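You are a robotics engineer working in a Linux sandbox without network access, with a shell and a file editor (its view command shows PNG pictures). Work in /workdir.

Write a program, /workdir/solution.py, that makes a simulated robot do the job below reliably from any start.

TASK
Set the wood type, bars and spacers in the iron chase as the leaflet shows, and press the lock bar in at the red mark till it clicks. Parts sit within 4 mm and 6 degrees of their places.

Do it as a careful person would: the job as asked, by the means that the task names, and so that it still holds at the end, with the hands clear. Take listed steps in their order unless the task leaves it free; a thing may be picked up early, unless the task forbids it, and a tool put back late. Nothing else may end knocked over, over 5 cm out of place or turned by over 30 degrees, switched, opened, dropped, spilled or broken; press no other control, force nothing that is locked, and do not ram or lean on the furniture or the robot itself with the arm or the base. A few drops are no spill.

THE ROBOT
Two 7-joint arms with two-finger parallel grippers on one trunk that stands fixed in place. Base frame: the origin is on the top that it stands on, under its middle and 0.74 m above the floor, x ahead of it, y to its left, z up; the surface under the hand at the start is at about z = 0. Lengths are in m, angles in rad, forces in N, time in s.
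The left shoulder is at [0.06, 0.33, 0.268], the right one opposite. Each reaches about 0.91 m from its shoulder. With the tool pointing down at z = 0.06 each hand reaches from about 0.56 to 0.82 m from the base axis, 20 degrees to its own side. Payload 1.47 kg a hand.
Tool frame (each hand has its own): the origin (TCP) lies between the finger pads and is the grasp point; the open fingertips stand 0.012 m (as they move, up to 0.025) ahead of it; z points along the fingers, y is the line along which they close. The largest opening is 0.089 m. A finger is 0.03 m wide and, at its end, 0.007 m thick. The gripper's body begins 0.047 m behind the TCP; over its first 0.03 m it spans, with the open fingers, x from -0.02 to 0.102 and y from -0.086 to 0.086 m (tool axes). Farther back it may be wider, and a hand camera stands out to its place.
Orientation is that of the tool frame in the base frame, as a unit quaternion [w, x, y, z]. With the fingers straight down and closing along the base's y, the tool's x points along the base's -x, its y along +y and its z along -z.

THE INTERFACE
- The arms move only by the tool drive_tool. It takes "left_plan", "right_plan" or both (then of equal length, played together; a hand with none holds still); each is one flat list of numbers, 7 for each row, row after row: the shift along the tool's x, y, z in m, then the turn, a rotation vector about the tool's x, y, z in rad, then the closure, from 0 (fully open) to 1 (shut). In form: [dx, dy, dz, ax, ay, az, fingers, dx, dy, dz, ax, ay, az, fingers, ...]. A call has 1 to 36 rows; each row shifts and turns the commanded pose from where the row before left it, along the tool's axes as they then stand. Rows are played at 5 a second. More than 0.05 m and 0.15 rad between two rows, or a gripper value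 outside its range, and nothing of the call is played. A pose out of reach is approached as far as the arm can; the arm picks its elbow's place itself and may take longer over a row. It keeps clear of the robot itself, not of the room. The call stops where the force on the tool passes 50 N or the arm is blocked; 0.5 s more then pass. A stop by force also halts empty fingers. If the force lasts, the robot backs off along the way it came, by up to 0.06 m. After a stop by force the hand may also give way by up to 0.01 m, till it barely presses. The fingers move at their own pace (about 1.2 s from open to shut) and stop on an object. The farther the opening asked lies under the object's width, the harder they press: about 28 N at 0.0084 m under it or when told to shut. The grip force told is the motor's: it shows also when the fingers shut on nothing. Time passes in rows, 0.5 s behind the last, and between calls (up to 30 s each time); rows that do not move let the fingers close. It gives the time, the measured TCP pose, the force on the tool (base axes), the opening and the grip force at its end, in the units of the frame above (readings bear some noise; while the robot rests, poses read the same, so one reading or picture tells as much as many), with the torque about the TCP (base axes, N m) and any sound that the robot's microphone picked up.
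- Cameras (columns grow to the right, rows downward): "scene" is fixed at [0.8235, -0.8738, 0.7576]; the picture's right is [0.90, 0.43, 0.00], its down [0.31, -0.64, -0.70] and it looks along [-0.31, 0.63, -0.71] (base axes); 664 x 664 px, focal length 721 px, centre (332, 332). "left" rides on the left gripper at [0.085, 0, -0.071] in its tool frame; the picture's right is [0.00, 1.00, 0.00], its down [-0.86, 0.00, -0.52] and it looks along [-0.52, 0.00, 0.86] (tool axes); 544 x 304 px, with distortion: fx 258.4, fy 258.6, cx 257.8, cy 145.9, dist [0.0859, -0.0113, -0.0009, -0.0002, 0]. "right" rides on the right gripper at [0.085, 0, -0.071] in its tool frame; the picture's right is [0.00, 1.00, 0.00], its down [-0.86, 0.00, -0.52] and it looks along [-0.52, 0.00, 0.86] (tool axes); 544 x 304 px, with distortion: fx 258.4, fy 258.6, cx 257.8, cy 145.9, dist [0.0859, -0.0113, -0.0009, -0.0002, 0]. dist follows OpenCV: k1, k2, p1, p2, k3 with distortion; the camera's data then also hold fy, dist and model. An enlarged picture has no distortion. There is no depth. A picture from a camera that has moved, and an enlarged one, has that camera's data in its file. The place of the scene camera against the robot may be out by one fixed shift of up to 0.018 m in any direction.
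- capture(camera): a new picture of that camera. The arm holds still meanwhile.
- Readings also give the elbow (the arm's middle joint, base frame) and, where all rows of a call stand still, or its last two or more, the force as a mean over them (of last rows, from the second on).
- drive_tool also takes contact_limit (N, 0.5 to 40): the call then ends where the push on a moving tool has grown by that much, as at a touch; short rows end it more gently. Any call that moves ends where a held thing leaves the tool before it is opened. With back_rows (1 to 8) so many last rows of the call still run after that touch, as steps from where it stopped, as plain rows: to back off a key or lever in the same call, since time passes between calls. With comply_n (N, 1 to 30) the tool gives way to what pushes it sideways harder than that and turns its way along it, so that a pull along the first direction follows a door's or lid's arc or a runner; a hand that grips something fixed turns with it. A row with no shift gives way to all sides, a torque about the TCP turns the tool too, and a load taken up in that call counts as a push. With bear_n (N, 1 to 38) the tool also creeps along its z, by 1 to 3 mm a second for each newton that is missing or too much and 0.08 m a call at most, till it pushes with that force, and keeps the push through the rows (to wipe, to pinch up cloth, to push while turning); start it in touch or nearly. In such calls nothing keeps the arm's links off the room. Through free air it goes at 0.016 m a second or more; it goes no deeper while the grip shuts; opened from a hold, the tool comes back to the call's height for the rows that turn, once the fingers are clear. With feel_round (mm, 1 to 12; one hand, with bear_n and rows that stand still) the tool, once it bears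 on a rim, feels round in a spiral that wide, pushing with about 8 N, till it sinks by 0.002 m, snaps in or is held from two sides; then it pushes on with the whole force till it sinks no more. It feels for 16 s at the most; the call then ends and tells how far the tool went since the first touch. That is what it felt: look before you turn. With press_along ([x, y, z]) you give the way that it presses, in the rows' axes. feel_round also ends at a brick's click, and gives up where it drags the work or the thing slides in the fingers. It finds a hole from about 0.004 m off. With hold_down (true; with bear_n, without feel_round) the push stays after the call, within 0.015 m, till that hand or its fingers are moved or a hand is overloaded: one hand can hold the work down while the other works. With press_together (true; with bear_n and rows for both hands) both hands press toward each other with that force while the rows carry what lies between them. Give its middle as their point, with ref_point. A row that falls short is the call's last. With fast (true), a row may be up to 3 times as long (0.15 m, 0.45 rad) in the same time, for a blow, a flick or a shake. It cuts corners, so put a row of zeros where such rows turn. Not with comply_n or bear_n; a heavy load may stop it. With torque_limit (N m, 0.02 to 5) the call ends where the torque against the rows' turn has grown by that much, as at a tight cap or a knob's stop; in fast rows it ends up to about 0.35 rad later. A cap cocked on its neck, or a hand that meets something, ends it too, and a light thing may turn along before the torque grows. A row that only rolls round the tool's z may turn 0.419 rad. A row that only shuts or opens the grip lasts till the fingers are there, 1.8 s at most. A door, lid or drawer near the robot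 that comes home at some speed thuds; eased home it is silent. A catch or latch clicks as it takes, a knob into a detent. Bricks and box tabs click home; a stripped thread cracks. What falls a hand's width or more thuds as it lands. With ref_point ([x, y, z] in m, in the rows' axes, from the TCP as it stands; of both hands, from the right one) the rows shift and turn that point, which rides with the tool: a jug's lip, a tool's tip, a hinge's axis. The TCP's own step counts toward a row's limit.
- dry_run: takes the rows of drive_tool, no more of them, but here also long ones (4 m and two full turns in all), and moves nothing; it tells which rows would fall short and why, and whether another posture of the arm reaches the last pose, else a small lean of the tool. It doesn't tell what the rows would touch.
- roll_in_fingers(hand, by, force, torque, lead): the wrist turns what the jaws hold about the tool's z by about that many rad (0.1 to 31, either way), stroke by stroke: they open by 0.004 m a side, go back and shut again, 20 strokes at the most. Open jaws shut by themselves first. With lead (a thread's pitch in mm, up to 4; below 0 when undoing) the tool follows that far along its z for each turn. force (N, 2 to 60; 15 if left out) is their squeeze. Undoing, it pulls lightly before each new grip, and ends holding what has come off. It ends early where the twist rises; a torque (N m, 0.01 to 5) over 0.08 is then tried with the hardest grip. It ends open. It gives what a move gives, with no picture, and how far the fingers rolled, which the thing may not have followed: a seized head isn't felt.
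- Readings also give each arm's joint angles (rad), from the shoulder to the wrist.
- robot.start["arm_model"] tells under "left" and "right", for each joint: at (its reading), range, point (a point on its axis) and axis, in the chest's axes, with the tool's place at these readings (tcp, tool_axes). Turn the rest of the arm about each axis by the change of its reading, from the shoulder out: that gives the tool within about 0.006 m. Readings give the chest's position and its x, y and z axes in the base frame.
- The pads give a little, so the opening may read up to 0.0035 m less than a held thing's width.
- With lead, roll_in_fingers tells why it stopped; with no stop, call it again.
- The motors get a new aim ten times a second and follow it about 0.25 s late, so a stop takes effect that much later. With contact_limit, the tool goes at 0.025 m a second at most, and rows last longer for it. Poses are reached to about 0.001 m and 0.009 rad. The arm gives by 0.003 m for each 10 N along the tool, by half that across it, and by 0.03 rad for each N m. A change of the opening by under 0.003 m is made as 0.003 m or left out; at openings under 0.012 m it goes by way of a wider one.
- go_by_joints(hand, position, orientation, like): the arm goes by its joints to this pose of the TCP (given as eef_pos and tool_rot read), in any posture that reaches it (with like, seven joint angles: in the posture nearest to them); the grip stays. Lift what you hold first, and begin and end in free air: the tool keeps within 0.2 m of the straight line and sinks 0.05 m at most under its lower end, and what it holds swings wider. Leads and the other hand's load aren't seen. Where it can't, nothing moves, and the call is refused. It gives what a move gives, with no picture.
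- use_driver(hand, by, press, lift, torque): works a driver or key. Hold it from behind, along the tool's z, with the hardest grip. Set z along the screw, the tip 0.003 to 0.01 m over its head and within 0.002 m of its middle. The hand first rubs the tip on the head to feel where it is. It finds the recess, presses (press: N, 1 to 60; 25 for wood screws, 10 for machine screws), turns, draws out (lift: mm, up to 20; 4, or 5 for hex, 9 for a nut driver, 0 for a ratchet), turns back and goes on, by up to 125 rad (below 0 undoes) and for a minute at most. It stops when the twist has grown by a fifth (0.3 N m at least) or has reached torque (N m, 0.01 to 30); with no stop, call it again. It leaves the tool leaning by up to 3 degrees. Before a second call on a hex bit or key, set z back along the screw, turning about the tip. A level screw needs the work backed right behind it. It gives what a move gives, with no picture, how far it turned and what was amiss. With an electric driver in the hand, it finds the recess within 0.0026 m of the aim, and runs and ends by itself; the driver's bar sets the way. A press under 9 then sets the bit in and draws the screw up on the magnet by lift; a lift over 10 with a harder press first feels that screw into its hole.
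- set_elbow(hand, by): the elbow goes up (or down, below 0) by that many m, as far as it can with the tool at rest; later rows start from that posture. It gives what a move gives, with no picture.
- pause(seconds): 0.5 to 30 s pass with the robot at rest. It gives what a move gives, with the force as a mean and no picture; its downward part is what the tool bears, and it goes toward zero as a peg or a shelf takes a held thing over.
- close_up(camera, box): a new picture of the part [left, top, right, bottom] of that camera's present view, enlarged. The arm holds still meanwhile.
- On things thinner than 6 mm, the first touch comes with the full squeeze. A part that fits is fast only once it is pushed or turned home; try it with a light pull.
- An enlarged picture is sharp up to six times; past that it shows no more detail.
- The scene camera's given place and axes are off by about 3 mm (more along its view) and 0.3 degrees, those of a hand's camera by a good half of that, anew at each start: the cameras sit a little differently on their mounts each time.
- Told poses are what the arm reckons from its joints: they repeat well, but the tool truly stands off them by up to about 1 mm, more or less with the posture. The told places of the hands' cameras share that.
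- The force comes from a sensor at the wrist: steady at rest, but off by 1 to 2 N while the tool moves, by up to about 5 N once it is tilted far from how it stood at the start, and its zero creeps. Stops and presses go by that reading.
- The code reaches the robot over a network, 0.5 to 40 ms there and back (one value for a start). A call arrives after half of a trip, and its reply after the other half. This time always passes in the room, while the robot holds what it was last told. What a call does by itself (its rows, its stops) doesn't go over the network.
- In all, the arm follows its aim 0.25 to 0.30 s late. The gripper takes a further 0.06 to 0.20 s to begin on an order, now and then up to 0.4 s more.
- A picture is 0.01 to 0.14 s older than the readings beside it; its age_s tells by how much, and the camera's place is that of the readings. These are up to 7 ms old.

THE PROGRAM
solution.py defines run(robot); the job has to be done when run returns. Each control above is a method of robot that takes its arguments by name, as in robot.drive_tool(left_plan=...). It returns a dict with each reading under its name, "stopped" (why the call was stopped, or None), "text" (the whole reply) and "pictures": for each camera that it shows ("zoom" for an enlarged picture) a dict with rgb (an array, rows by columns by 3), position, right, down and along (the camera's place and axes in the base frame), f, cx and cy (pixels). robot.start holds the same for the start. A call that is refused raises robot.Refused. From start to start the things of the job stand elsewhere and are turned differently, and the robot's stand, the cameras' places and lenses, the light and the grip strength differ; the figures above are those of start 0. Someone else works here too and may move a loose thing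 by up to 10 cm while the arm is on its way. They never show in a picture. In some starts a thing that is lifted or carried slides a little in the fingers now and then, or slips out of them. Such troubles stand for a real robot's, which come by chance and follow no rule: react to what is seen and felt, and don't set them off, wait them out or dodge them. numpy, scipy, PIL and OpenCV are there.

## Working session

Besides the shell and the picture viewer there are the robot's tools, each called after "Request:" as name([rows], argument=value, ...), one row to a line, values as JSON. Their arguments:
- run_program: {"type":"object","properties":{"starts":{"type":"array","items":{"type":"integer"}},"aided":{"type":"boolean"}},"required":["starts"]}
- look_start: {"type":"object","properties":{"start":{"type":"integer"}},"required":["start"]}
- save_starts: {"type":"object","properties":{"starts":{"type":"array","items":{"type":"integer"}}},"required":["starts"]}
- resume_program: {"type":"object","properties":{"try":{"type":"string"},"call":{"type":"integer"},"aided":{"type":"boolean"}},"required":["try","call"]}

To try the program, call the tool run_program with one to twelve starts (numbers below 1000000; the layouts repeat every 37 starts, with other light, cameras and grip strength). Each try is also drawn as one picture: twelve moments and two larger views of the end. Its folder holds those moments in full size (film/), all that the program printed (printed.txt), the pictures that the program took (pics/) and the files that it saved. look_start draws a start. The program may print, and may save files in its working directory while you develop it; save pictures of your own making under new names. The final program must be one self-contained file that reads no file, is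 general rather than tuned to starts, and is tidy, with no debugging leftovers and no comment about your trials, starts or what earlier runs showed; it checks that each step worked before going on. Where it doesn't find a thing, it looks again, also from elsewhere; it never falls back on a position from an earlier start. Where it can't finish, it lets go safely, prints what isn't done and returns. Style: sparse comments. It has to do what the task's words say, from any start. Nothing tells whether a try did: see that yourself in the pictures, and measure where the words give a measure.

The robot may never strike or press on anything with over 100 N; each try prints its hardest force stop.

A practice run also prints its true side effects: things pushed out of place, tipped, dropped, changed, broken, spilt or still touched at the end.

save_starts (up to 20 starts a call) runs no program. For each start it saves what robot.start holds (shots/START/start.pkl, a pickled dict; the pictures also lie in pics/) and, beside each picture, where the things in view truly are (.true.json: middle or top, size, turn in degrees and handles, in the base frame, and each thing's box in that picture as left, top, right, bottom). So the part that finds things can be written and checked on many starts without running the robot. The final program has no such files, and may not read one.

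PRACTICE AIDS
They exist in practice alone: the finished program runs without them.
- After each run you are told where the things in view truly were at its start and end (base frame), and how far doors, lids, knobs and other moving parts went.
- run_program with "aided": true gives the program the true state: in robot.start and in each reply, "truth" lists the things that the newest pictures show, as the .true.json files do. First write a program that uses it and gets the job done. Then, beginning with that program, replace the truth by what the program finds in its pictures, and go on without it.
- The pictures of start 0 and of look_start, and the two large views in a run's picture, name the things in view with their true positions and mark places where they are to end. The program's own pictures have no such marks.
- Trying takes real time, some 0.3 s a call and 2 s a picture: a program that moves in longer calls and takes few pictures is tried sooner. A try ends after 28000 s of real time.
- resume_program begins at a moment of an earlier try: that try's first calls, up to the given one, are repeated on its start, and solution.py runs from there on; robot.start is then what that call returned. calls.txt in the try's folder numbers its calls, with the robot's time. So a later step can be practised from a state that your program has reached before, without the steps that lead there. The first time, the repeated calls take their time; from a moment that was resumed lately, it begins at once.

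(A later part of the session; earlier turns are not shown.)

Request:
run_program(starts=[14,18,19,5,15], aided=true)

```text
start 14: the program ran to its end; ended at 1132 s after 644 calls; force stops 0; side effects: none; picture: runs/020_start14/film.png
truly, at the start (base frame, m): furniture bar middle [0.331, -0.178, 0.018], turned -45.0 degrees; blank spacer middle [0.694, -0.306, 0.018], turned -150.0 degrees; poster letter o middle [0.865, -0.481, 0.021], turned -156.0 degrees; poster letter p middle [0.414, -0.17, 0.021], turned -33.0 degrees; poster letter e middle [0.371, -0.02, 0.021], turned 95.0 degrees; poster letter n middle [0.771, -0.541, 0.021], turned -97.0 degrees; blank spacer middle [0.713, -0.452, 0.018], turned -24.0 degrees; furniture bar middle [0.656, -0.503, 0.018], turned -45.0 degrees; poster letter s middle [0.49, -0.135, 0.021], turned -44.0 degrees; poster letter t middle [0.645, -0.417, 0.021], turned -134.0 degrees; poster letter u middle [0.244, -0.093, 0.021], turned -174.0 degrees; poster letter d middle [0.757, -0.4, 0.021], turned -42.0 degrees; poster letter i middle [0.332, -0.083, 0.021], turned -45.0 degrees; poster letter o middle [0.354, -0.127, 0.021], turned 177.0 degrees; furniture bar middle [0.295, -0.214, 0.018], turned -45.0 degrees; lock bar middle [0.581, -0.518, 0.02], turned -29.0 degrees
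truly, at the end (base frame, m): furniture bar middle [0.525, -0.31, 0.023], turned 134.0 degrees; blank spacer middle [0.504, -0.24, 0.023], turned -45.0 degrees; poster letter o middle [0.463, -0.29, 0.026], turned -46.0 degrees; poster letter p middle [0.554, -0.296, 0.026], turned -45.0 degrees; poster letter e middle [0.366, -0.387, 0.012], turned -56.0 degrees; poster letter n middle [0.452, -0.594, 0.012], turned 45.0 degrees; blank spacer middle [0.594, -0.33, 0.023], turned 135.0 degrees; furniture bar middle [0.571, -0.264, 0.023], turned -45.0 degrees; poster letter s middle [0.49, -0.135, 0.021], turned -44.0 degrees; poster letter t middle [0.645, -0.417, 0.021], turned -134.0 degrees; poster letter u middle [0.511, -0.34, 0.026], turned -45.0 degrees; poster letter d middle [0.492, -0.32, 0.026], turned -45.0 degrees; poster letter i middle [0.477, -0.305, 0.026], turned -45.0 degrees; poster letter o middle [0.577, -0.313, 0.026], turned 135.0 degrees; furniture bar middle [0.295, -0.214, 0.018], turned -45.0 degrees; lock bar middle [0.581, -0.518, 0.02], turned -29.0 degrees
Stopped: a step failed again and again.
Not done: the N (part 3) is not in its place; the E (part 4) is not in its place; the P (part 5) is not in its place; the I (part 10) is not in its place; the D (part 11) is not in its place; the U (part 12) is not in its place; the T (part 13) is not in its place; the S (part 14) is not in its place; the bar (part 15) is not in its place; the lock (part 16) is not in its place; the lock bar has not clicked.

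start 18: the program ran to its end; ended at 1586 s after 945 calls; force stops 0; side effects: none; picture: runs/020_start18/film.png
truly, at the start (base frame, m): furniture bar middle [0.331, -0.249, 0.018], turned -45.0 degrees; blank spacer middle [0.709, -0.422, 0.018], turned -47.0 degrees; poster letter o middle [0.805, -0.518, 0.021], turned -53.0 degrees; poster letter p middle [0.456, -0.258, 0.021], turned -139.0 degrees; poster letter e middle [0.337, -0.047, 0.021], turned -158.0 degrees; poster letter n middle [0.752, -0.59, 0.021], turned -56.0 degrees; blank spacer middle [0.7, -0.539, 0.018], turned -66.0 degrees; furniture bar middle [0.656, -0.574, 0.018], turned -45.0 degrees; poster letter s middle [0.45, -0.168, 0.021], turned 138.0 degrees; poster letter t middle [0.655, -0.477, 0.021], turned -45.0 degrees; poster letter u middle [0.286, -0.129, 0.021], turned 139.0 degrees; poster letter d middle [0.753, -0.458, 0.021], turned 124.0 degrees; poster letter i middle [0.371, -0.132, 0.021], turned 144.0 degrees; poster letter o middle [0.38, -0.202, 0.021], turned -45.0 degrees; furniture bar middle [0.274, -0.308, 0.018], turned 169.0 degrees; lock bar middle [0.62, -0.61, 0.02], turned -45.0 degrees
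truly, at the end (base frame, m): furniture bar middle [0.528, -0.377, 0.023], turned 135.0 degrees; blank spacer middle [0.504, -0.31, 0.023], turned -45.0 degrees; poster letter o middle [0.463, -0.356, 0.026], turned 135.0 degrees; poster letter p middle [0.558, -0.364, 0.026], turned -45.0 degrees; poster letter e middle [0.539, -0.346, 0.026], turned -45.0 degrees; poster letter n middle [0.521, -0.328, 0.026], turned 135.0 degrees; blank spacer middle [0.594, -0.4, 0.025], turned 127.0 degrees; furniture bar middle [0.571, -0.334, 0.023], turned -45.0 degrees; poster letter s middle [0.548, -0.44, 0.026], turned -45.0 degrees; poster letter t middle [0.53, -0.422, 0.026], turned -45.0 degrees; poster letter u middle [0.511, -0.404, 0.026], turned -45.0 degrees; poster letter d middle [0.492, -0.385, 0.026], turned -45.0 degrees; poster letter i middle [0.478, -0.37, 0.026], turned -45.0 degrees; poster letter o middle [0.577, -0.383, 0.026], turned -45.0 degrees; furniture bar middle [0.485, -0.42, 0.023], turned 135.0 degrees; lock bar middle [0.47, -0.435, 0.025], turned -45.0 degrees
The forme is set and the lock bar has clicked.

start 19: the program ran to its end; ended at 737 s after 392 calls; force stops 0; side effects: none; picture: runs/020_start19/film.png
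truly, at the start (base frame, m): furniture bar middle [0.331, -0.249, 0.018], turned -45.0 degrees; blank spacer middle [0.668, -0.428, 0.018], turned 21.0 degrees; poster letter o middle [0.852, -0.552, 0.021], turned -79.0 degrees; poster letter p middle [0.429, -0.25, 0.021], turned -45.0 degrees; poster letter e middle [0.383, -0.077, 0.021], turned 36.0 degrees; poster letter n middle [0.793, -0.59, 0.021], turned -124.0 degrees; blank spacer middle [0.668, -0.52, 0.018], turned -81.0 degrees; furniture bar middle [0.656, -0.574, 0.018], turned -45.0 degrees; poster letter s middle [0.483, -0.216, 0.021], turned -86.0 degrees; poster letter t middle [0.607, -0.47, 0.021], turned 128.0 degrees; poster letter u middle [0.441, -0.164, 0.021], turned -150.0 degrees; poster letter d middle [0.757, -0.47, 0.021], turned -42.0 degrees; poster letter i middle [0.317, -0.129, 0.021], turned 53.0 degrees; poster letter o middle [0.38, -0.202, 0.021], turned -45.0 degrees; furniture bar middle [0.295, -0.285, 0.018], turned -45.0 degrees; lock bar middle [0.62, -0.61, 0.02], turned -45.0 degrees
truly, at the end (base frame, m): furniture bar middle [0.331, -0.249, 0.018], turned -45.0 degrees; blank spacer middle [0.504, -0.311, 0.023], turned -45.0 degrees; poster letter o middle [0.852, -0.552, 0.021], turned -79.0 degrees; poster letter p middle [0.557, -0.364, 0.026], turned -45.0 degrees; poster letter e middle [0.54, -0.346, 0.026], turned -45.0 degrees; poster letter n middle [0.521, -0.328, 0.026], turned 136.0 degrees; blank spacer middle [0.582, -0.408, 0.025], turned -98.0 degrees; furniture bar middle [0.571, -0.334, 0.023], turned -45.0 degrees; poster letter s middle [0.483, -0.216, 0.021], turned -86.0 degrees; poster letter t middle [0.607, -0.47, 0.021],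 turned 128.0 degrees; poster letter u middle [0.441, -0.164, 0.021], turned -150.0 degrees; poster letter d middle [0.757, -0.47, 0.021], turned -42.0 degrees; poster letter i middle [0.317, -0.129, 0.021], turned 53.0 degrees; poster letter o middle [0.576, -0.383, 0.026], turned -45.0 degrees; furniture bar middle [0.295, -0.285, 0.018], turned -45.0 degrees; lock bar middle [0.62, -0.61, 0.02], turned -45.0 degrees
Stopped: a step failed again and again.
Not done: the spacer (part 7) is not in its place; the bar (part 8) is not in its place; the O (part 9) is not in its place; the I (part 10) is not in its place; the D (part 11) is not in its place; the U (part 12) is not in its place; the T (part 13) is not in its place; the S (part 14) is not in its place; the bar (part 15) is not in its place; the lock (part 16) is not in its place; the lock bar has not clicked.

start 5: the program ran to its end; ended at 1562 s after 906 calls; force stops 0; side effects: none; picture: runs/020_start5/film.png
truly, at the start (base frame, m): furniture bar middle [0.331, -0.178, 0.018], turned -45.0 degrees; blank spacer middle [0.709, -0.351, 0.018], turned -47.0 degrees; poster letter o middle [0.818, -0.496, 0.021], turned -49.0 degrees; poster letter p middle [0.429, -0.169, 0.021], turned 161.0 degrees; poster letter e middle [0.374, -0.056, 0.021], turned 117.0 degrees; poster letter n middle [0.788, -0.592, 0.021], turned -80.0 degrees; blank spacer middle [0.706, -0.475, 0.018], turned -19.0 degrees; furniture bar middle [0.656, -0.503, 0.018], turned -45.0 degrees; poster letter s middle [0.485, -0.099, 0.021], turned 142.0 degrees; poster letter t middle [0.655, -0.406, 0.021], turned -45.0 degrees; poster letter u middle [0.435, -0.077, 0.021], turned -41.0 degrees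; poster letter d middle [0.757, -0.4, 0.021], turned -42.0 degrees; poster letter i middle [0.32, -0.112, 0.021], turned 38.0 degrees; poster letter o middle [0.38, -0.132, 0.021], turned -45.0 degrees; furniture bar middle [0.257, -0.216, 0.018], turned -38.0 degrees; lock bar middle [0.599, -0.552, 0.02], turned 102.0 degrees
truly, at the end (base frame, m): furniture bar middle [0.527, -0.307, 0.023], turned -45.0 degrees; blank spacer middle [0.594, -0.331, 0.023], turned -45.0 degrees; poster letter o middle [0.578, -0.313, 0.026], turned 135.0 degrees; poster letter p middle [0.557, -0.293, 0.026], turned -45.0 degrees; poster letter e middle [0.538, -0.275, 0.026], turned -45.0 degrees; poster letter n middle [0.52, -0.257, 0.026], turned -45.0 degrees; blank spacer middle [0.504, -0.24, 0.023], turned -45.0 degrees; furniture bar middle [0.571, -0.264, 0.023], turned -45.0 degrees; poster letter s middle [0.547, -0.371, 0.026], turned -45.0 degrees; poster letter t middle [0.529, -0.352, 0.026], turned -45.0 degrees; poster letter u middle [0.511, -0.334, 0.026], turned -45.0 degrees; poster letter d middle [0.492, -0.315, 0.026], turned -45.0 degrees; poster letter i middle [0.477, -0.3, 0.026], turned -45.0 degrees; poster letter o middle [0.463, -0.286, 0.026], turned 135.0 degrees; furniture bar middle [0.484, -0.351, 0.023], turned 135.0 degrees; lock bar middle [0.47, -0.364, 0.025], turned 135.0 degrees
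The forme is set and the lock bar has clicked.

start 15: the program ran to its end; ended at 1585 s after 909 calls; force stops 0; side effects: none; picture: runs/020_start15/film.png
truly, at the start (base frame, m): furniture bar middle [0.331, -0.178, 0.018], turned -45.0 degrees; blank spacer middle [0.704, -0.33, 0.018], turned -3.0 degrees; poster letter o middle [0.856, -0.484, 0.021], turned 92.0 degrees; poster letter p middle [0.404, -0.179, 0.021], turned 160.0 degrees; poster letter e middle [0.387, -0.029, 0.021], turned -47.0 degrees; poster letter n middle [0.76, -0.579, 0.021], turned 18.0 degrees; blank spacer middle [0.703, -0.43, 0.018], turned 24.0 degrees; furniture bar middle [0.656, -0.503, 0.018], turned -45.0 degrees; poster letter s middle [0.484, -0.147, 0.021], turned -82.0 degrees; poster letter t middle [0.655, -0.406, 0.021], turned -45.0 degrees; poster letter u middle [0.433, -0.086, 0.021], turned 161.0 degrees; poster letter d middle [0.757, -0.4, 0.021], turned -42.0 degrees; poster letter i middle [0.314, -0.041, 0.021], turned -2.0 degrees; poster letter o middle [0.38, -0.132, 0.021], turned -45.0 degrees; furniture bar middle [0.295, -0.214, 0.018], turned -45.0 degrees; lock bar middle [0.61, -0.569, 0.02], turned -13.0 degrees
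truly, at the end (base frame, m): furniture bar middle [0.484, -0.35, 0.022], turned -45.0 degrees; blank spacer middle [0.504, -0.24, 0.023], turned -45.0 degrees; poster letter o middle [0.463, -0.285, 0.026], turned -45.0 degrees; poster letter p middle [0.557, -0.292, 0.026], turned -45.0 degrees; poster letter e middle [0.539, -0.275, 0.026], turned -45.0 degrees; poster letter n middle [0.521, -0.257, 0.026], turned -45.0 degrees; blank spacer middle [0.593, -0.329, 0.023], turned -45.0 degrees; furniture bar middle [0.571, -0.264, 0.023], turned -45.0 degrees; poster letter s middle [0.548, -0.37, 0.026], turned -45.0 degrees; poster letter t middle [0.529, -0.351, 0.026], turned -45.0 degrees; poster letter u middle [0.511, -0.333, 0.026], turned -45.0 degrees; poster letter d middle [0.492, -0.314, 0.026], turned -45.0 degrees; poster letter i middle [0.478, -0.299, 0.026], turned -45.0 degrees; poster letter o middle [0.576, -0.312, 0.026], turned -45.0 degrees; furniture bar middle [0.528, -0.306, 0.023], turned -45.0 degrees; lock bar middle [0.47, -0.364, 0.025], turned -45.0 degrees
The forme is set and the lock bar has clicked.
```

```bash
cd /workdir/runs; f(){ grep -v "drive cont.*touch" $1/log.txt | cut -c1-${4:-210} | sed -n "$2,$3p"; }; grep -n "CHAOS" 020_start18/log.txt 020_start19/log.txt 020_start14/log.txt 020_start15/log.txt | cut -c1-120; echo; grep -v "drive cont.*touch" 020_start19/log.txt | awk '/CHAOS drop spacer/{p=1} p' | cut -c1-200 | head -40
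```

```text
020_start18/log.txt:10:CHAOS {1, 3, 6, 9} {12: 9}
020_start18/log.txt:21:   CHAOS drop spacer row 10 at [-53.9  28.5  60.5]
020_start18/log.txt:47:   CHAOS drop N row 15 at [-32.2  28.   64.4]
020_start18/log.txt:73:   CHAOS drop O row 9 at [46.1 28.  64.6]
020_start18/log.txt:100:   CHAOS drop bar row 18 at [-52.2 -11.   63. ]
020_start18/log.txt:147:   CHAOS took out 9 I with 12 set, to [ -25. -160.  -12.]
020_start19/log.txt:10:CHAOS {8, 9, 12, 6} {12: 3}
020_start19/log.txt:62:   CHAOS drop spacer row 7 at [73.9 27.2 64.5]
020_start14/log.txt:10:CHAOS {16, 17, 6, 14} {11: 3}
020_start14/log.txt:56:   CHAOS drop spacer row 17 at [101.   29.7  65.3]
020_start14/log.txt:110:   CHAOS took out 3 E with 11 set, to [ -59. -160.  -12.]
020_start14/log.txt:128:   CHAOS drop N row 18 at [-45.6 -20.5  67.4]
020_start14/log.txt:166:   CHAOS drop N row 8 at [ -4.6 -57.1  64.5]
020_start15/log.txt:10:CHAOS {17, 13, 6, 1} {5: 2}
020_start15/log.txt:19:   CHAOS drop spacer row 7 at [-54.5  28.1  59.8]
020_start15/log.txt:64:   CHAOS took out 2 N with 5 set, to [  0. -55.   2.]
020_start15/log.txt:67:   CHAOS drop O row 17 at [-32.1  29.3  63.9]
020_start15/log.txt:170:   CHAOS drop bar row 0 at [-203.1  -78.1   62.5]
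020_start15/log.txt:201:   CHAOS drop D row 6 at [60.5  8.6 64.4]

   CHAOS drop spacer row 7 at [73.9 27.2 64.5]
   #243 lower TROUBLE the hand was stopped on its way
#248 round [73.9 27.2  0.1] 10 bar(-230,-37,4 t0 0.86) O(353,117,7 t0 0.78) S(-146,94,7 t0 0.85) lock(230,-88,6 t0 0.81) bar(-230,-89,4 t0 0.89) U(-212,101,7 t0 0.84) I(-324,38,7 t0 0.83) D(228,108,7 
   #252 inspect 6/6 O(-0.8,1.0,-0.3|0.92) TRUE-EST [-0.2 -0.5  0.2] yaw 0 tilt 0 
#252 recovered
#256 t=419 SLOT 6 spacer(61,28,11 t90 0.87) loose 10 TRUE-EST [-0.8 -0.6  0.2] yaw -62 tilt 90
   #256 fill TROUBLE the spacer cannot be taken
#260 round [ 64.8 -36.4   0.1] 10 bar(-230,-37,4 t0 0.86) O(353,117,7 t0 0.78) S(-146,94,7 t0 0.85) lock(230,-88,6 t0 0.81) bar(-230,-89,4 t0 0.89) U(-212,101,7 t0 0.84) I(-324,38,7 t0 0.83) D(228,108
      #262 go_by    [-0.7, 0.0, 0.4]
   #265 inspect 6/6 O(-0.8,0.9,-0.6|0.92) TRUE-EST [-0.1 -0.6  0.2] yaw 1 tilt 0 
#265 recovered
#269 t=444 SLOT 6 spacer(61,28,11 t90 0.87) loose 10 TRUE-EST [-0.8 -0.5  0.2] yaw -54 tilt 90
   #269 fill TROUBLE the spacer cannot be taken
   #273 hunt spacer 4.0s spacer(59,28,13 t1 0.61) TRUE-EST [ 1.4 -0.5 -2.4] yaw -54 tilt 90
#273 round [42.6 88.1  0.1] 10 bar(-230,-37,4 t0 0.86) O(353,117,7 t0 0.78) lock(230,-88,6 t0 0.81) bar(-230,-89,4 t0 0.89) U(-212,101,7 t0 0.84) I(-324,38,7 t0 0.83) D(228,108,7 t0 0.80) T(122,2,7 t0
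   #277 inspect 6/6 O(-0.8,0.9,-0.4|0.91) TRUE-EST [-0.2 -0.7  0.2] yaw 0 tilt 0 
#277 recovered
#281 t=472 SLOT 6 spacer(60,28,11 t90 0.75) loose 10 TRUE-EST [-0.1 -0.8  0.2] yaw -56 tilt 90
   #281 fill TROUBLE the spacer cannot be taken
#285 round [35.  86.1  0.1] 9 bar(-230,-37,4 t0 0.86) O(353,117,7 t0 0.78) lock(230,-88,6 t0 0.81) bar(-230,-89,4 t0 0.89) U(-212,101,7 t0 0.84) I(-324,38,7 t0 0.83) D(228,108,7 t0 0.80) T(122,1,7 t0 
   #289 inspect 6/6 O(-0.8,1.0,-0.4|0.92) TRUE-EST [-0.2 -0.7  0.2] yaw 0 tilt 0 
#289 recovered
#293 round [ 0.1 -0.3  0.1] 10 bar(-230,-37,4 t0 0.86) O(353,117,7 t0 0.78) lock(230,-88,6 t0 0.81) bar(-230,-89,4 t0 0.89) U(-212,101,7 t0 0.84) I(-324,38,7 t0 0.83) D(228,108,7 t0 0.80) T(122,1,7 t0
#297 t=507 SLOT 6 spacer(61,28,11 t90 0.87) loose 10 TRUE-EST [-0.7 -0.7  0.2] yaw -56 tilt 90
   #297 fill TROUBLE the spacer cannot be taken
#301 round [ 40.1 -32.8   0.1] 10 bar(-230,-37,4 t0 0.86) O(353,117,7 t0 0.78) lock(230,-88,6 t0 0.81) bar(-230,-89,4 t0 0.89) U(-212,101,7 t0 0.84) I(-324,38,7 t0 0.83) D(228,108,7 t0 0.80) S(-147,94
   #305 inspect 6/6 O(-0.8,1.0,-0.6|0.91) TRUE-EST [-0.3 -0.8  0.2] yaw 1 tilt 0 
#305 recovered
   #309 hunt spacer 5.2s spacer(61,28,11 t90 0.85) TRUE-EST [-0.8 -0.4  0.2] yaw -59 tilt 90
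#309 t=532 SLOT 6 spacer(61,28,11 t90 0.85) loose 10 TRUE-EST [-0.8 -0.4  0.2] yaw -59 tilt 90
   #309 fill TROUBLE the spacer cannot be taken
#313 round [ 35.2 -29.2   0.1] 10 bar(-230,-37,4 t0 0.86) O(353,117,7 t0 0.78) lock(230,-88,6 t0 0.81) bar(-230,-89,4 t0 0.89) U(-212,101,7 t0 0.84) I(-324,38,7 t0 0.83) D(228,108,7 t0 0.80) S(-147,94
   #317 inspect 6/6 O(-0.8,1.0,-0.3|0.90) TRUE-EST [ 0.1 -0.7  0.2] yaw 0 tilt 0 
#317 recovered
   #321 hunt spacer 3.5s spacer(61,28,11 t90 0.86) TRUE-EST [-0.5 -0.4  0.2] yaw -53 tilt 90
#321 t=558 SLOT 6 spacer(61,28,11 t90 0.86) loose 10 TRUE-EST [-0.5 -0.4  0.2] yaw -53 tilt 90
   #321 fill TROUBLE the spacer cannot be taken
#325 round [41.4 89.9  0.1] 10 bar(-230,-37,4 t0 0.86) O(353,117,7 t0 0.78) lock(230,-88,6 t0 0.81) bar(-230,-89,4 t0 0.89) U(-212,101,7 t0 0.84) I(-324,38,7 t0 0.83) D(228,108,7 t0 0.80) T(122,2,7 t0
   #329 inspect 6/6 O(-0.8,0.9,-0.5|0.90) TRUE-EST [-0.3 -0.6  0.1] yaw 0 tilt 0 
#329 recovered
```

```bash
cd /workdir; ls; ls dev dev/src; wc -l dev/src/*; cat dev/src/10_geometry* dev/src/20_arm*
```

```text
__pycache__
dev
pics
runs
shots
solution.py
src
start0
stats.py
dev:
b1.py
base0.py
build.py
c1.py
c2.py
c3.py
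c4.py
c5.py
cal.pkl
cal2.pkl
cal3.pkl
ch1.py
chaos.py
col.pkl
col.py
d1.py
d2.py
d3.py
d4.py
e1.py
e2.py
e3.py
e4.py
e5.py
e6.py
e7.py
ed.py
f1.py
f2.py
f3.py
f4.py
fit0.pkl
fit0.py
fits.pkl
g1.py
g2.py
g3.py
g5.py
h1.py
h2.py
h3.py
h4.py
hook.py
k1.py
k2.py
k3.pkl
k3.py
k4.py
k5.py
l1.py
l2.py
l3.py
leaf.py
lib.py
m1.py
mont.py
o.png
o1.png
o2.png
o3.png
p1.py
r1.py
rect1.py
s1.py
s2.py
show.py
show2.py
src_v1
src_v2
src_v3
t1.py
t2.py
t3.py
t4.py
t5.py
t6.py
t7.py
t8.py
t9.pyls: cannot access 'dev/src': No such file or directory
wc: 'dev/src/*': No such file or directory
cat: 'dev/src/10_geometry*': No such file or directory
cat: 'dev/src/20_arm*': No such file or directory
```

```bash
cd /workdir; cat dev/src/80_job*
```

```text
cat: 'dev/src/80_job*': No such file or directory
```

```bash
cd /workdir; wc -l src/*; cat src/10_geometry* src/20_arm* src/30_picture* src/40_fit*
```

```text
  135 src/10_geometry.py
  174 src/20_arm.py
   88 src/30_picture.py
  128 src/40_fit.py
   91 src/45_things.py
  233 src/50_find.py
  122 src/55_hunt.py
  216 src/60_bench.py
   66 src/70_grips.py
  544 src/80_job.py
 1797 total
"""Sets the OPEN STUDIO forme in the chase and presses the lock bar in."""
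import re
from collections import Counter
from contextlib import suppress
from functools import cached_property, lru_cache
from itertools import product

import cv2
import numpy as np
from scipy import ndimage
from scipy.spatial.transform import Rotation

MM = 0.001
DEG = np.pi / 180
X_AXIS, Y_AXIS, UP = np.eye(3)
CORNERS = np.array(list(product((-1, 1), repeat=3)))


class Trouble(Exception):
    """A step did not work."""


class Hopeless(Exception):
    """The job cannot be finished."""


# ---------------------------------------------------------------- geometry

def turn(vector):
    return cv2.Rodrigues(np.asarray(vector, float))[0]


def turn_of(matrix):
    return Rotation.from_matrix(matrix[:3, :3]).as_rotvec()


def pose(position=(0, 0, 0), rotation=(0, 0, 0)):
    T = np.eye(4)
    T[:3, :3] = rotation if np.ndim(rotation) == 2 else turn(rotation)
    T[:3, 3] = position
    return T


def inverse(T):
    return pose(-T[:3, :3].T @ T[:3, 3], T[:3, :3].T)


def apply(T, points):
    return np.asarray(points, float) @ T[:3, :3].T + T[:3, 3]


def shifted(T, by):
    return pose(T[:3, 3] + by, T[:3, :3])


def unit(v):
    return v / np.maximum(np.linalg.norm(v, axis=-1, keepdims=True), 1e-12)


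def wrap(angle):
    return (angle + np.pi) % (2 * np.pi) - np.pi


def heading_of(T):
    return np.arctan2(T[1, 0], T[0, 0])


def tilt_of(T):
    return np.arccos(np.clip(T[2, 2], -1, 1))


def apart(A, B):
    return np.linalg.norm(A[:3, 3] - B[:3, 3]), np.linalg.norm(turn_of(inverse(A) @ B))


def pointing_down(heading, lean=0.0):
    """Tool axes with x along the heading and the fingers leaning that way."""
    return turn([0, 0, heading]) @ np.diag([1.0, -1.0, -1.0]) @ turn([0, lean, 0])


def box(low, high):
    """A box is (pose of its middle, half sizes); the corners are given in mm."""
    low, high = np.array(low) * MM, np.array(high) * MM
    return pose((low + high) / 2), np.abs(high - low) / 2


def moved(T, boxes):
    return [(T @ B, half) for B, half in boxes]


def clearance(first, second):
    """Least gap between two sets of boxes along their separating axes; below 0 they overlap."""
    if not first or not second:
        return np.inf
    B, b = np.array([T for T, _ in second]), np.array([h for _, h in second])
    theirs = B[:, :3, :3].transpose(0, 2, 1)
    least = np.inf
    for A, a in first:
        ours = np.broadcast_to(A[:3, :3].T, theirs.shape)
        mixed = np.cross(ours[:, :, None], theirs[:, None]).reshape(-1, 9, 3)
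        mixed = np.where(np.linalg.norm(mixed, axis=2, keepdims=True) > 0.05, unit(mixed), ours[:, :1])
        axes = np.concatenate([ours, theirs, mixed], 1)
        gap = (np.abs(np.einsum("nij,nj->ni", axes, B[:, :3, 3] - A[:3, 3])) - np.abs(axes @ A[:3, :3]) @ a
               - np.einsum("nij,nj->ni", np.abs(axes @ B[:, :3, :3]), b))
        least = min(least, gap.max(1).min())
    return least


def near(point, boxes, distance):
    return [(T, half) for T, half in boxes
            if np.linalg.norm(np.maximum(np.abs((point - T[:3, 3]) @ T[:3, :3]) - half, 0)) < distance]


def ground_under(point, boxes):
    """The highest top of the level boxes over or under a point."""
    return max(T[2, 3] + half[2] for T, half in boxes
               if T[2, 2] > 0.99 and np.all((np.abs((point - T[:3, 3]) @ T[:3, :3]) < half)[:2]))


def entry(start, way, solid, grow=0.0):
    """After how many times their way the rays enter the box; infinite if they miss it."""
    T, half = solid
    start, way = (start - T[:3, 3]) @ T[:3, :3], way @ T[:3, :3] + 1e-12
    a, b = (-half - grow - start) / way, (half + grow - start) / way
    enter, leave = np.minimum(a, b).max(-1), np.maximum(a, b).min(-1)
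    return np.where((enter < leave) & (leave > 0), enter, np.inf)


def hidden(points, eye, boxes):
    """Which of the points the boxes hide from the eye."""
    result = np.zeros(len(points), bool)
    for solid in boxes:
        result |= entry(points, eye - points, solid, -0.2 * MM) < 1
    return result


# ---------------------------------------------------------------- the arm

OPEN = 0.089
FINGER_HALF_WIDTH = 15.5 * MM
FINGER_THIN, FINGER_THICK, FINGER_STEP = 7 * MM, 14 * MM, 8.4 * MM
CAMERA_MOUNT = pose([0.085, 0, -0.071], turn([0, -0.5432, 0]) @ turn(np.pi / 2 * UP))


def tip_ahead(opening):
    """How far the fingertips stand ahead of the TCP; they swing on 55 mm links."""
    return np.sqrt(0.055 ** 2 - (opening / 2 - 0.0089) ** 2) - 0.03


def finger_boxes(opening):
    y, z, x = opening / 2 / MM, tip_ahead(opening) / MM, FINGER_HALF_WIDTH / MM
    steps = ((FINGER_THIN / MM, 0, 10), (FINGER_THICK / MM, FINGER_STEP / MM, 50), (24, 42, 62), (42, 58, 100))
    return [box([-x, side * y, z - back], [x, side * (y + thick), z - front])
            for side in (-1, 1) for thick, front, back in steps]


def hand_boxes(opening):
    return finger_boxes(opening) + [box([-40, -60, -260], [45, 60, -55]), box([0, -20, -110], [104, 20, -47])]


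class Arm:
    """Moves one hand and keeps track of the pose that it was last told."""

    def __init__(self, robot, side):
        self.robot, self.side, self.reply = robot, side, robot.start
        model = robot.start["arm_model"][side]
        chest = pose(robot.start["chest position"], np.array(robot.start["chest axes"]).T)
        self.zero, self.limits = np.array(model["at"]), np.array(model["range"])
        self.points, self.axes = apply(chest, model["point"]), np.array(model["axis"]) @ chest[:3, :3].T
        self.tool = chest @ pose(model["tcp"], np.array(model["tool_axes"]).T)
        self.shoulder = self.points[0]
        self.aim, self.asked, self.clicks = self.measured, self.opening, 0

    def read(self, name):
        return np.array(self.reply[f"{self.side}_{name}"], float)

    @property
    def measured(self):
        return pose(self.read("eef_pos"), Rotation.from_quat(np.roll(self.read("tool_rot"), -1)).as_matrix())

    @property
    def opening(self):
        return float(self.read("grip_width"))

    def azimuth(self, point):
        return np.arctan2(point[1] - self.shoulder[1], point[0] - self.shoulder[0])

    def forward(self, q):
        T, points, axes = np.eye(4), [], []
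        for point, axis, angle in zip(self.points, self.axes, q - self.zero):
            points.append(apply(T, point))
            axes.append(T[:3, :3] @ axis)
            R = turn(axis * angle)
            T = T @ pose(point - R @ point, R)
        return T @ self.tool, np.array(points), np.array(axes)

    def posture(self, T):
        """Joint angles for a tool pose with the elbow up, or None if they are not comfortable."""
        back = T[:3, 3] - 0.247 * T[:3, 2] - self.shoulder
        wrist = back - 0.076 * unit(back - (back @ T[:3, 2]) * T[:3, 2])
        cramped = np.linalg.norm((T[:3, 3] - self.shoulder)[:2]) < 0.175 or min(T[0, 3], back[0] + self.shoulder[0]) < 0.15
        if cramped or not 0.12 < np.linalg.norm(wrist) < 0.655:
            return None
        azimuth = np.arctan2(back[1], back[0])
        q = np.array([azimuth, 0.4, 0, 1.7, 0, 1.0, wrap(azimuth - self.twist_and_lean(T)[0])])
        free = [0, 1, 3, 4, 5, 6]
        for _ in range(30):
            now, points, axes = self.forward(q)
            error = np.r_[T[:3, 3] - now[:3, 3], 0.3 * cv2.Rodrigues(T[:3, :3] @ now[:3, :3].T)[0].ravel()]
            if np.linalg.norm(error) < 0.0005:
                margin = np.array([0.2, 0.2, 0.2, 0.06, 0.2, 0.2, 0.2])
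                inside = np.all((q > self.limits[:, 0] + margin) & (q < self.limits[:, 1] - margin))
                return q if inside and q[3] > 0.5 and abs(q[4]) < 1.7 else None
            J = np.hstack([np.cross(axes, now[:3, 3] - points), 0.3 * axes])[free].T
            step = J.T @ np.linalg.solve(J @ J.T + 1e-5 * np.eye(6), error)
            q[free] += step * min(1, 0.5 / np.abs(step).max())
        return None

    @staticmethod
    def twist_and_lean(T):
        """Splits an orientation into a heading and the lean (a rotation vector) that follows it."""
        axis = np.cross(-UP, T[:3, 2])
        lean = unit(axis) * np.arccos(np.clip(-T[2, 2], -1, 1))
        return heading_of(turn(-lean) @ T[:3, :3]), lean

    def winding(self, T, q):
        """How far the wrist is wound at a pose, given joint angles near it."""
        near = 0.0 if q is None else q[6]
        return near + wrap(self.azimuth(T[:3, 3]) - self.twist_and_lean(T)[0] - near)

    def way(self, start, goal, step, wind=False):
        """Poses along a straight line; with wind the wrist turns the way that its range allows."""
        (h0, lean0), (h1, lean1) = self.twist_and_lean(start), self.twist_and_lean(goal)
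        spin = wrap(h1 - h0)
        if wind:
            swing = self.azimuth(goal[:3, 3]) - self.azimuth(start[:3, 3])
            spin = swing - self.winding(goal, self.posture(goal)) + self.winding(start, self.read("joint angles"))
        way = goal[:3, 3] - start[:3, 3]
        count = int(np.ceil(max(np.linalg.norm(way) / step, (abs(spin) + np.linalg.norm(lean1 - lean0)) / 0.13, 1)))
        return [pose(start[:3, 3] + t * way, turn(lean0 + t * (lean1 - lean0)) @ pointing_down(h0 + t * spin))
                for t in np.arange(1, count + 1) / count]

    def play(self, poses, **options):
        """Drives through the poses; tells whether a call was stopped."""
        closure = float(np.clip(1 - self.asked / OPEN, 0, 1))
        while poses:
            poses = self.way(self.aim, poses[0], 0.045) + poses[1:]
            chunk, poses, plan = poses[:36], poses[36:], []
            for before, after in zip([self.aim] + chunk, chunk):
                row = inverse(before) @ after
                plan += [*row[:3, 3], *turn_of(row), closure]
            self.reply = self.robot.drive_tool(**{f"{self.side}_plan": [float(x) for x in plan]}, **options)
            stopped = bool(self.reply["stopped"])
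            self.clicks += bool(re.search(r"heard:.*(snap|click)", self.reply["text"]))
            self.settle(chunk[-1], stopped)
            if stopped:
                return True
        return False

    def settle(self, told, stopped):
        # The arm scatters round its aim, so single readings correct the aim only in part.
        now = self.measured
        distance, angle = apart(told, now)
        shift = 1.0 if stopped or distance > 1.5 * MM else 0.3
        twist = 1.0 if angle > 0.011 else 0.3
        self.aim = pose(told[:3, 3] + shift * (now[:3, 3] - told[:3, 3]),
                        told[:3, :3] @ turn(twist * turn_of(inverse(told) @ now)))

    def line(self, *goals, step=0.04, **options):
        poses = [self.aim]
        for goal in goals:
            poses += self.way(poses[-1], goal, step)
        return self.play(poses[1:], **options)

    def creep(self, goal, step=3 * MM, limit=4.0):
        """A straight move that ends at a touch; tells whether there was one."""
        start = self.aim[:3, 3]
        way = unit(goal[:3, 3] - start)
        touched = self.line(goal, step=step, contact_limit=limit)
        # A touch bends the arm aside, but its aim stays on the line.
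        self.aim = pose(start + way * (way @ (self.measured[:3, 3] - start)), self.aim[:3, :3]) if touched else goal
        return touched

    def arrive(self, goal):
        """Makes up for what a move in free air fell short."""
        for _ in range(3):
            distance, angle = apart(self.measured, goal)
            if distance < 1.5 * MM and angle < 0.7 * DEG:
                return
            self.line(goal, goal, step=0.01)
        if distance > 4 * MM or angle > 2 * DEG:
            raise Trouble("the arm does not reach its aim")

    def fingers(self, opening):
        self.asked = float(np.clip(opening, 0, OPEN))
        self.play([self.aim])

    def straighten(self):
        """Brings the elbow back up when it has drifted; the hand must be well clear of everything."""
        goal, q = self.aim, self.posture(self.aim)
        if q is None or np.abs(q - self.read("joint angles")).max() < 0.8:
            return
        try:
            self.reply = self.robot.go_by_joints(
                hand=self.side, position=goal[:3, 3].tolist(), like=q.tolist(),
                orientation=np.roll(Rotation.from_matrix(goal[:3, :3]).as_quat(), 1).tolist())
        except self.robot.Refused:
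            return
        self.settle(goal, bool(self.reply["stopped"]))

# ---------------------------------------------------------------- pictures

class Eye:
    """What is learnt about the hand camera: how it sits on its mount, and how it shows the bare table."""

    def __init__(self):
        self.offset, self.white = np.eye(4), np.zeros(3, np.float32)

    def balance(self, picture):
        logs = np.log(cv2.GaussianBlur(picture.values, (0, 0), 1.5))[picture.free > 0]
        bright = logs[logs.mean(1) >= np.median(logs.mean(1))]
        warmth = bright[:, 0] - bright[:, 2]
        self.white = np.median(bright[warmth <= np.median(warmth)], 0)


def ramp(x, none, full):
    return np.clip((x - none) / (full - none), 0, 1)


def sample(layer, pixels):
    if pixels.ndim == 2:
        return sample(layer, pixels[None])[0]
    return cv2.remap(layer, pixels.astype(np.float32), None, cv2.INTER_LINEAR, borderMode=cv2.BORDER_REPLICATE)


class Picture:
    def __init__(self, shot, eye, tcp, opening, masked=True):
        axes = Rotation.from_matrix(np.column_stack([shot["right"], shot["down"], shot["along"]])).as_matrix()
        self.tool = pose(tcp, axes @ CAMERA_MOUNT[:3, :3].T)
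        self.f, self.middle = shot["f"], np.array([shot["cx"], shot["cy"]]) - 0.5
        self.rgb, self.eye, self.opening = np.asarray(shot["rgb"], np.uint8), eye, opening
        self.fingers = moved(self.tool, finger_boxes(opening)) if masked else []

    @property
    def camera(self):
        return self.tool @ CAMERA_MOUNT @ self.eye.offset

    @property
    def origin(self):
        return self.camera[:3, 3]

    def pixels(self, points):
        seen = apply(inverse(self.camera), points)
        return self.middle + self.f * seen[..., :2] / np.maximum(seen[..., 2:], 0.01)

    @cached_property
    def rays(self):
        pixels = np.dstack(np.meshgrid(*map(np.arange, self.rgb.shape[1::-1])))
        return unit(np.dstack([(pixels - self.middle) / self.f, np.ones(self.rgb.shape[:2])])) @ self.camera[:3, :3].T

    def shows(self, points):
        pixels = self.pixels(points)
        inside = np.all((pixels > 1) & (pixels < np.array(self.rgb.shape[1::-1]) - 2), -1)
        return inside & (self.read(self.free, points) > 0.99)

    def read(self, layer, points):
        return sample(layer, self.pixels(points))

    @cached_property
    def free(self):
        """1 where the fingers do not cover the picture."""
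        free = np.ones(self.rgb.shape[:2], np.float32)
        for T, half in self.fingers:
            corners = self.pixels(apply(T, CORNERS * (half + 1.5 * MM)))
            cv2.fillConvexPoly(free, cv2.convexHull(np.clip(corners, -20000, 20000).astype(np.int32)), 0)
        return free

    @cached_property
    def values(self):
        return self.rgb.astype(np.float32) + 6

    @cached_property
    def layers(self):
        """How much each pixel looks like each material."""
        logs = np.log(cv2.GaussianBlur(self.values, (0, 0), 0.6)) - self.eye.white
        light, red, yellow = logs.mean(2), logs[..., 0] - logs[..., 1], logs[..., 1] - logs[..., 2]
        grey = ramp(red, 0.21, 0.13) * ramp(yellow, 0.24, 0.13)
        pale = ramp(yellow, 0.08, 0.16) * ramp(red, 0.28, 0.2) * ramp(yellow - red, 0, 0.05) * ramp(light, -1.35, -1.1)
        return {
            "ink": grey * ramp(light, -0.65, -1.0),
            "iron": grey * ramp(light, -0.5, -0.8),
            "amber": ramp(red, 0.16, 0.23) * ramp(yellow, 0.28, 0.4) * ramp(yellow - red, -0.02, 0.08),
            "brown": (ramp(light, -0.55, -0.8) * ramp(red, 0.11, 0.17) * ramp(yellow - red, 0.16, 0.07)
                      * ramp(red - yellow, 0.35, 0.25)),
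            "red": ramp(red - yellow, 0.22, 0.4),
            "pale": pale,
            "sheen": light + 0.4 * ramp(yellow, 0.05, 0.18)}

# ---------------------------------------------------------------- fitting shapes to pictures

class Shape:
    """Edges of a thing, each with the change of colour that is met on crossing it inward."""

    def __init__(self, solids, *edges):
        self.solids = solids
        rows = [row for group in edges for row in group]
        self.points, self.along, self.inward, self.normals, self.change = (np.array(x, float) for x in zip(*rows))


def edge(a, b, inward, normals, change, spacing):
    length = np.linalg.norm(b - a)
    count = max(1, int(length / (spacing * MM)))
    return [(a + (b - a) * (i + 0.5) / count, (b - a) / length, inward, normals, change) for i in range(count)]


def silhouette(solid, change, spacing=3):
    (T, half), axes, rows = solid, np.eye(3), []
    for i, a, b in product(range(3), (-1, 1), (-1, 1)):
        first, second = a * axes[i - 1], b * axes[i - 2]
        middle, reach = T[:3, 3] + (first + second) * half, axes[i] * (half - MM)
        rows += edge(middle - reach, middle + reach, -first - second, (first, second), change, spacing)
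    return rows


def outline(corners, height, change, spacing=3, rim=False):
    """A level polygon (mm) with its inside on the left; a rim counts only where it hides its wall."""
    corners, rows = np.c_[corners, np.full(len(corners), height)] * MM, []
    for a, b in zip(corners, np.roll(corners, -1, 0)):
        inward = np.cross(UP, unit(b - a))
        rows += edge(a, b, inward, (UP, inward if rim else -UP), change, spacing)
    return rows


def rectangle(left, front, right, back):
    return [(left, front), (right, front), (right, back), (left, back)]


def edges_seen(picture, shape, T, reach, others=()):
    """For each edge point in view: its place, the way across it, how far off it is seen, and how clearly."""
    R, origin = T[:3, :3], picture.origin
    points = apply(T, shape.points)
    facing = np.einsum("nkj,nj->nk", shape.normals, (points - origin) @ R) < 0
    keep = (facing[:, 0] != facing[:, 1]) & picture.shows(points)
    keep[keep] = ~hidden(points[keep], origin, moved(T, shape.solids) + list(others))
    points, along, change = points[keep], shape.along[keep] @ R.T, shape.change[keep]
    if not len(points):
        return points, points, np.zeros(0), np.zeros(0)
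    across = unit(np.cross(points - origin, along))
    across *= np.sign(np.sum(across * (shape.inward[keep] @ R.T), 1) + 1e-12)[:, None]
    pixel = np.linalg.norm(points - origin, axis=1).mean() / picture.f
    reach = max(reach, 1.5 * pixel)
    steps, step = np.linspace(-2 * reach, 2 * reach, 41, retstep=True)
    middle = picture.pixels(points)
    aside, ahead = (picture.pixels(points + MM * way) - middle for way in (across, along))
    lines = middle[:, None] + steps[:, None] / MM * aside[:, None]
    profile = sum(sample(picture.values, lines + k * ahead[:, None]) for k in (-0.7, 0, 0.7))
    blur = max(0.7 * pixel / step, 1.0)
    smooth, level = (cv2.GaussianBlur(profile, (0, 1), width, borderType=cv2.BORDER_REPLICATE) for width in (blur, 5 * blur))
    slope = np.gradient(smooth, axis=1) * 2.5 * blur / level
    strength = np.where(change.any(1)[:, None], np.einsum("nsc,nc->ns", slope, change), np.linalg.norm(slope, axis=2))
    before, here, after = strength[:, :-2], strength[:, 1:-1], strength[:, 2:]
    merit = np.where((here > before) & (here >= after), here, 0) * np.exp(-0.5 * (steps[1:-1] / reach) ** 2)
    best = np.arange(len(points)), merit.argmax(1)
    a, b, c = before[best], here[best], after[best]
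    offset = steps[1:-1][best[1]] + step * np.clip(0.5 * (a - c) / np.minimum(a - 2 * b + c, -1e-9), -1, 1)
    return points, across, offset, np.clip(merit[best] / 0.12, 0, 1)


def trust(offset, clearness, reach):
    return np.sqrt(clearness / (1 + (offset / (0.5 * reach)) ** 2))


def fingertips(opening):
    y, z, x, rows = opening / 2, tip_ahead(opening) - 2 * MM, FINGER_HALF_WIDTH + 0.2 * MM, []
    for side in (-1, 1):
        rows += edge(np.array([-11 * MM, side * y, z]), np.array([11 * MM, side * y, z]), (0, side, 0), (UP, -UP), DARKER, 0.7)
        rows += edge(np.array([x, side * (y + 3 * MM), z]), np.array([x, side * (y + 6 * MM), z]), (-1, 0, 0), (UP, -UP), DARKER, 0.15)
    return Shape([], rows)


def calibrate(eye, T, of_chase, of_fingers):
    """Fits the camera's seat on the hand together with the place of the chase."""
    def rows_of(picture, shape, at, reach, weight):
        points, across, offset, clearness = edges_seen(picture, shape, at, reach * MM)
        way, ray = across @ picture.camera[:3, :3], apply(inverse(picture.camera), points)
        own = np.c_[across, np.cross(points - T[:3, 3], across)[:, 2]] * (at is T)
        return weight * np.c_[own, -way, np.cross(way, ray), offset] * trust(offset, clearness, reach * MM)[:, None]

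    stages = [(CHASE_OUTSIDE, r) for r in (12, 9, 6, 5, 4, 3, 2, 1.5)] + [(CHASE, r) for r in (1.5, 1.5, 1, 0.8, 0.6, 0.6, 0.6)]
    for shape, reach in stages:
        firm = np.r_[0.01, 0.01, 0.01, 0.001, np.repeat([0.1, 0.3], 3) * max(reach, 1) ** 2]
        rows = [np.c_[np.diag(firm), -firm * np.r_[0, 0, 0, 0, eye.offset[:3, 3], turn_of(eye.offset)]]]
        rows += [rows_of(picture, shape, T, reach, 1) for picture in of_chase]
        rows += [rows_of(picture, fingertips(picture.opening), picture.tool, min(reach, 3), 3) for picture in of_fingers]
        rows = np.vstack(rows)
        x = np.linalg.lstsq(rows[:, :-1], rows[:, -1], rcond=None)[0]
        T = pose(T[:3, 3] + x[:3], turn(x[3] * UP) @ T[:3, :3])
        eye.offset = eye.offset @ pose(x[4:7], x[7:])
    return T


FREE, LEVEL, FLAT = np.zeros((0, 6)), np.eye(6)[3:5], np.eye(6)[2:5]


def fit(shape, T, pictures, reaches, others=(), held=FREE):
    """Moves a pose till the shape's edges lie on those in the pictures, but not along the held twists."""
    firm = np.vstack([np.diag(np.repeat([0.3, 0.01], 3)), 100 * held])
    for reach in reaches:
        rows = [np.c_[firm, np.zeros(len(firm))]]
        for picture in pictures:
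            points, across, offset, clearness = edges_seen(picture, shape, T, reach * MM, others)
            rows.append(np.c_[across, np.cross(points - T[:3, 3], across), offset]
                        * trust(offset, clearness, reach * MM)[:, None])
        rows = np.vstack(rows)
        x = np.linalg.lstsq(rows[:, :-1], rows[:, -1], rcond=None)[0]
        T = pose(T[:3, 3] + x[:3], turn(x[3:]) @ T[:3, :3])
    return T


def support(shape, T, pictures, others=(), reach=1.0):
    """The share of the edges in view that the pictures show where they should be, and their number."""
    found = [edges_seen(picture, shape, T, reach * MM, others)[2:] for picture in pictures] + [([], [])]
    offset, clearness = (np.concatenate(x) for x in zip(*found))
    hits = np.minimum(2 * clearness, 1) * np.exp(-0.5 * (offset / (0.8 * reach * MM)) ** 2)
    return hits.sum() / max(len(hits), 1), len(hits)
```

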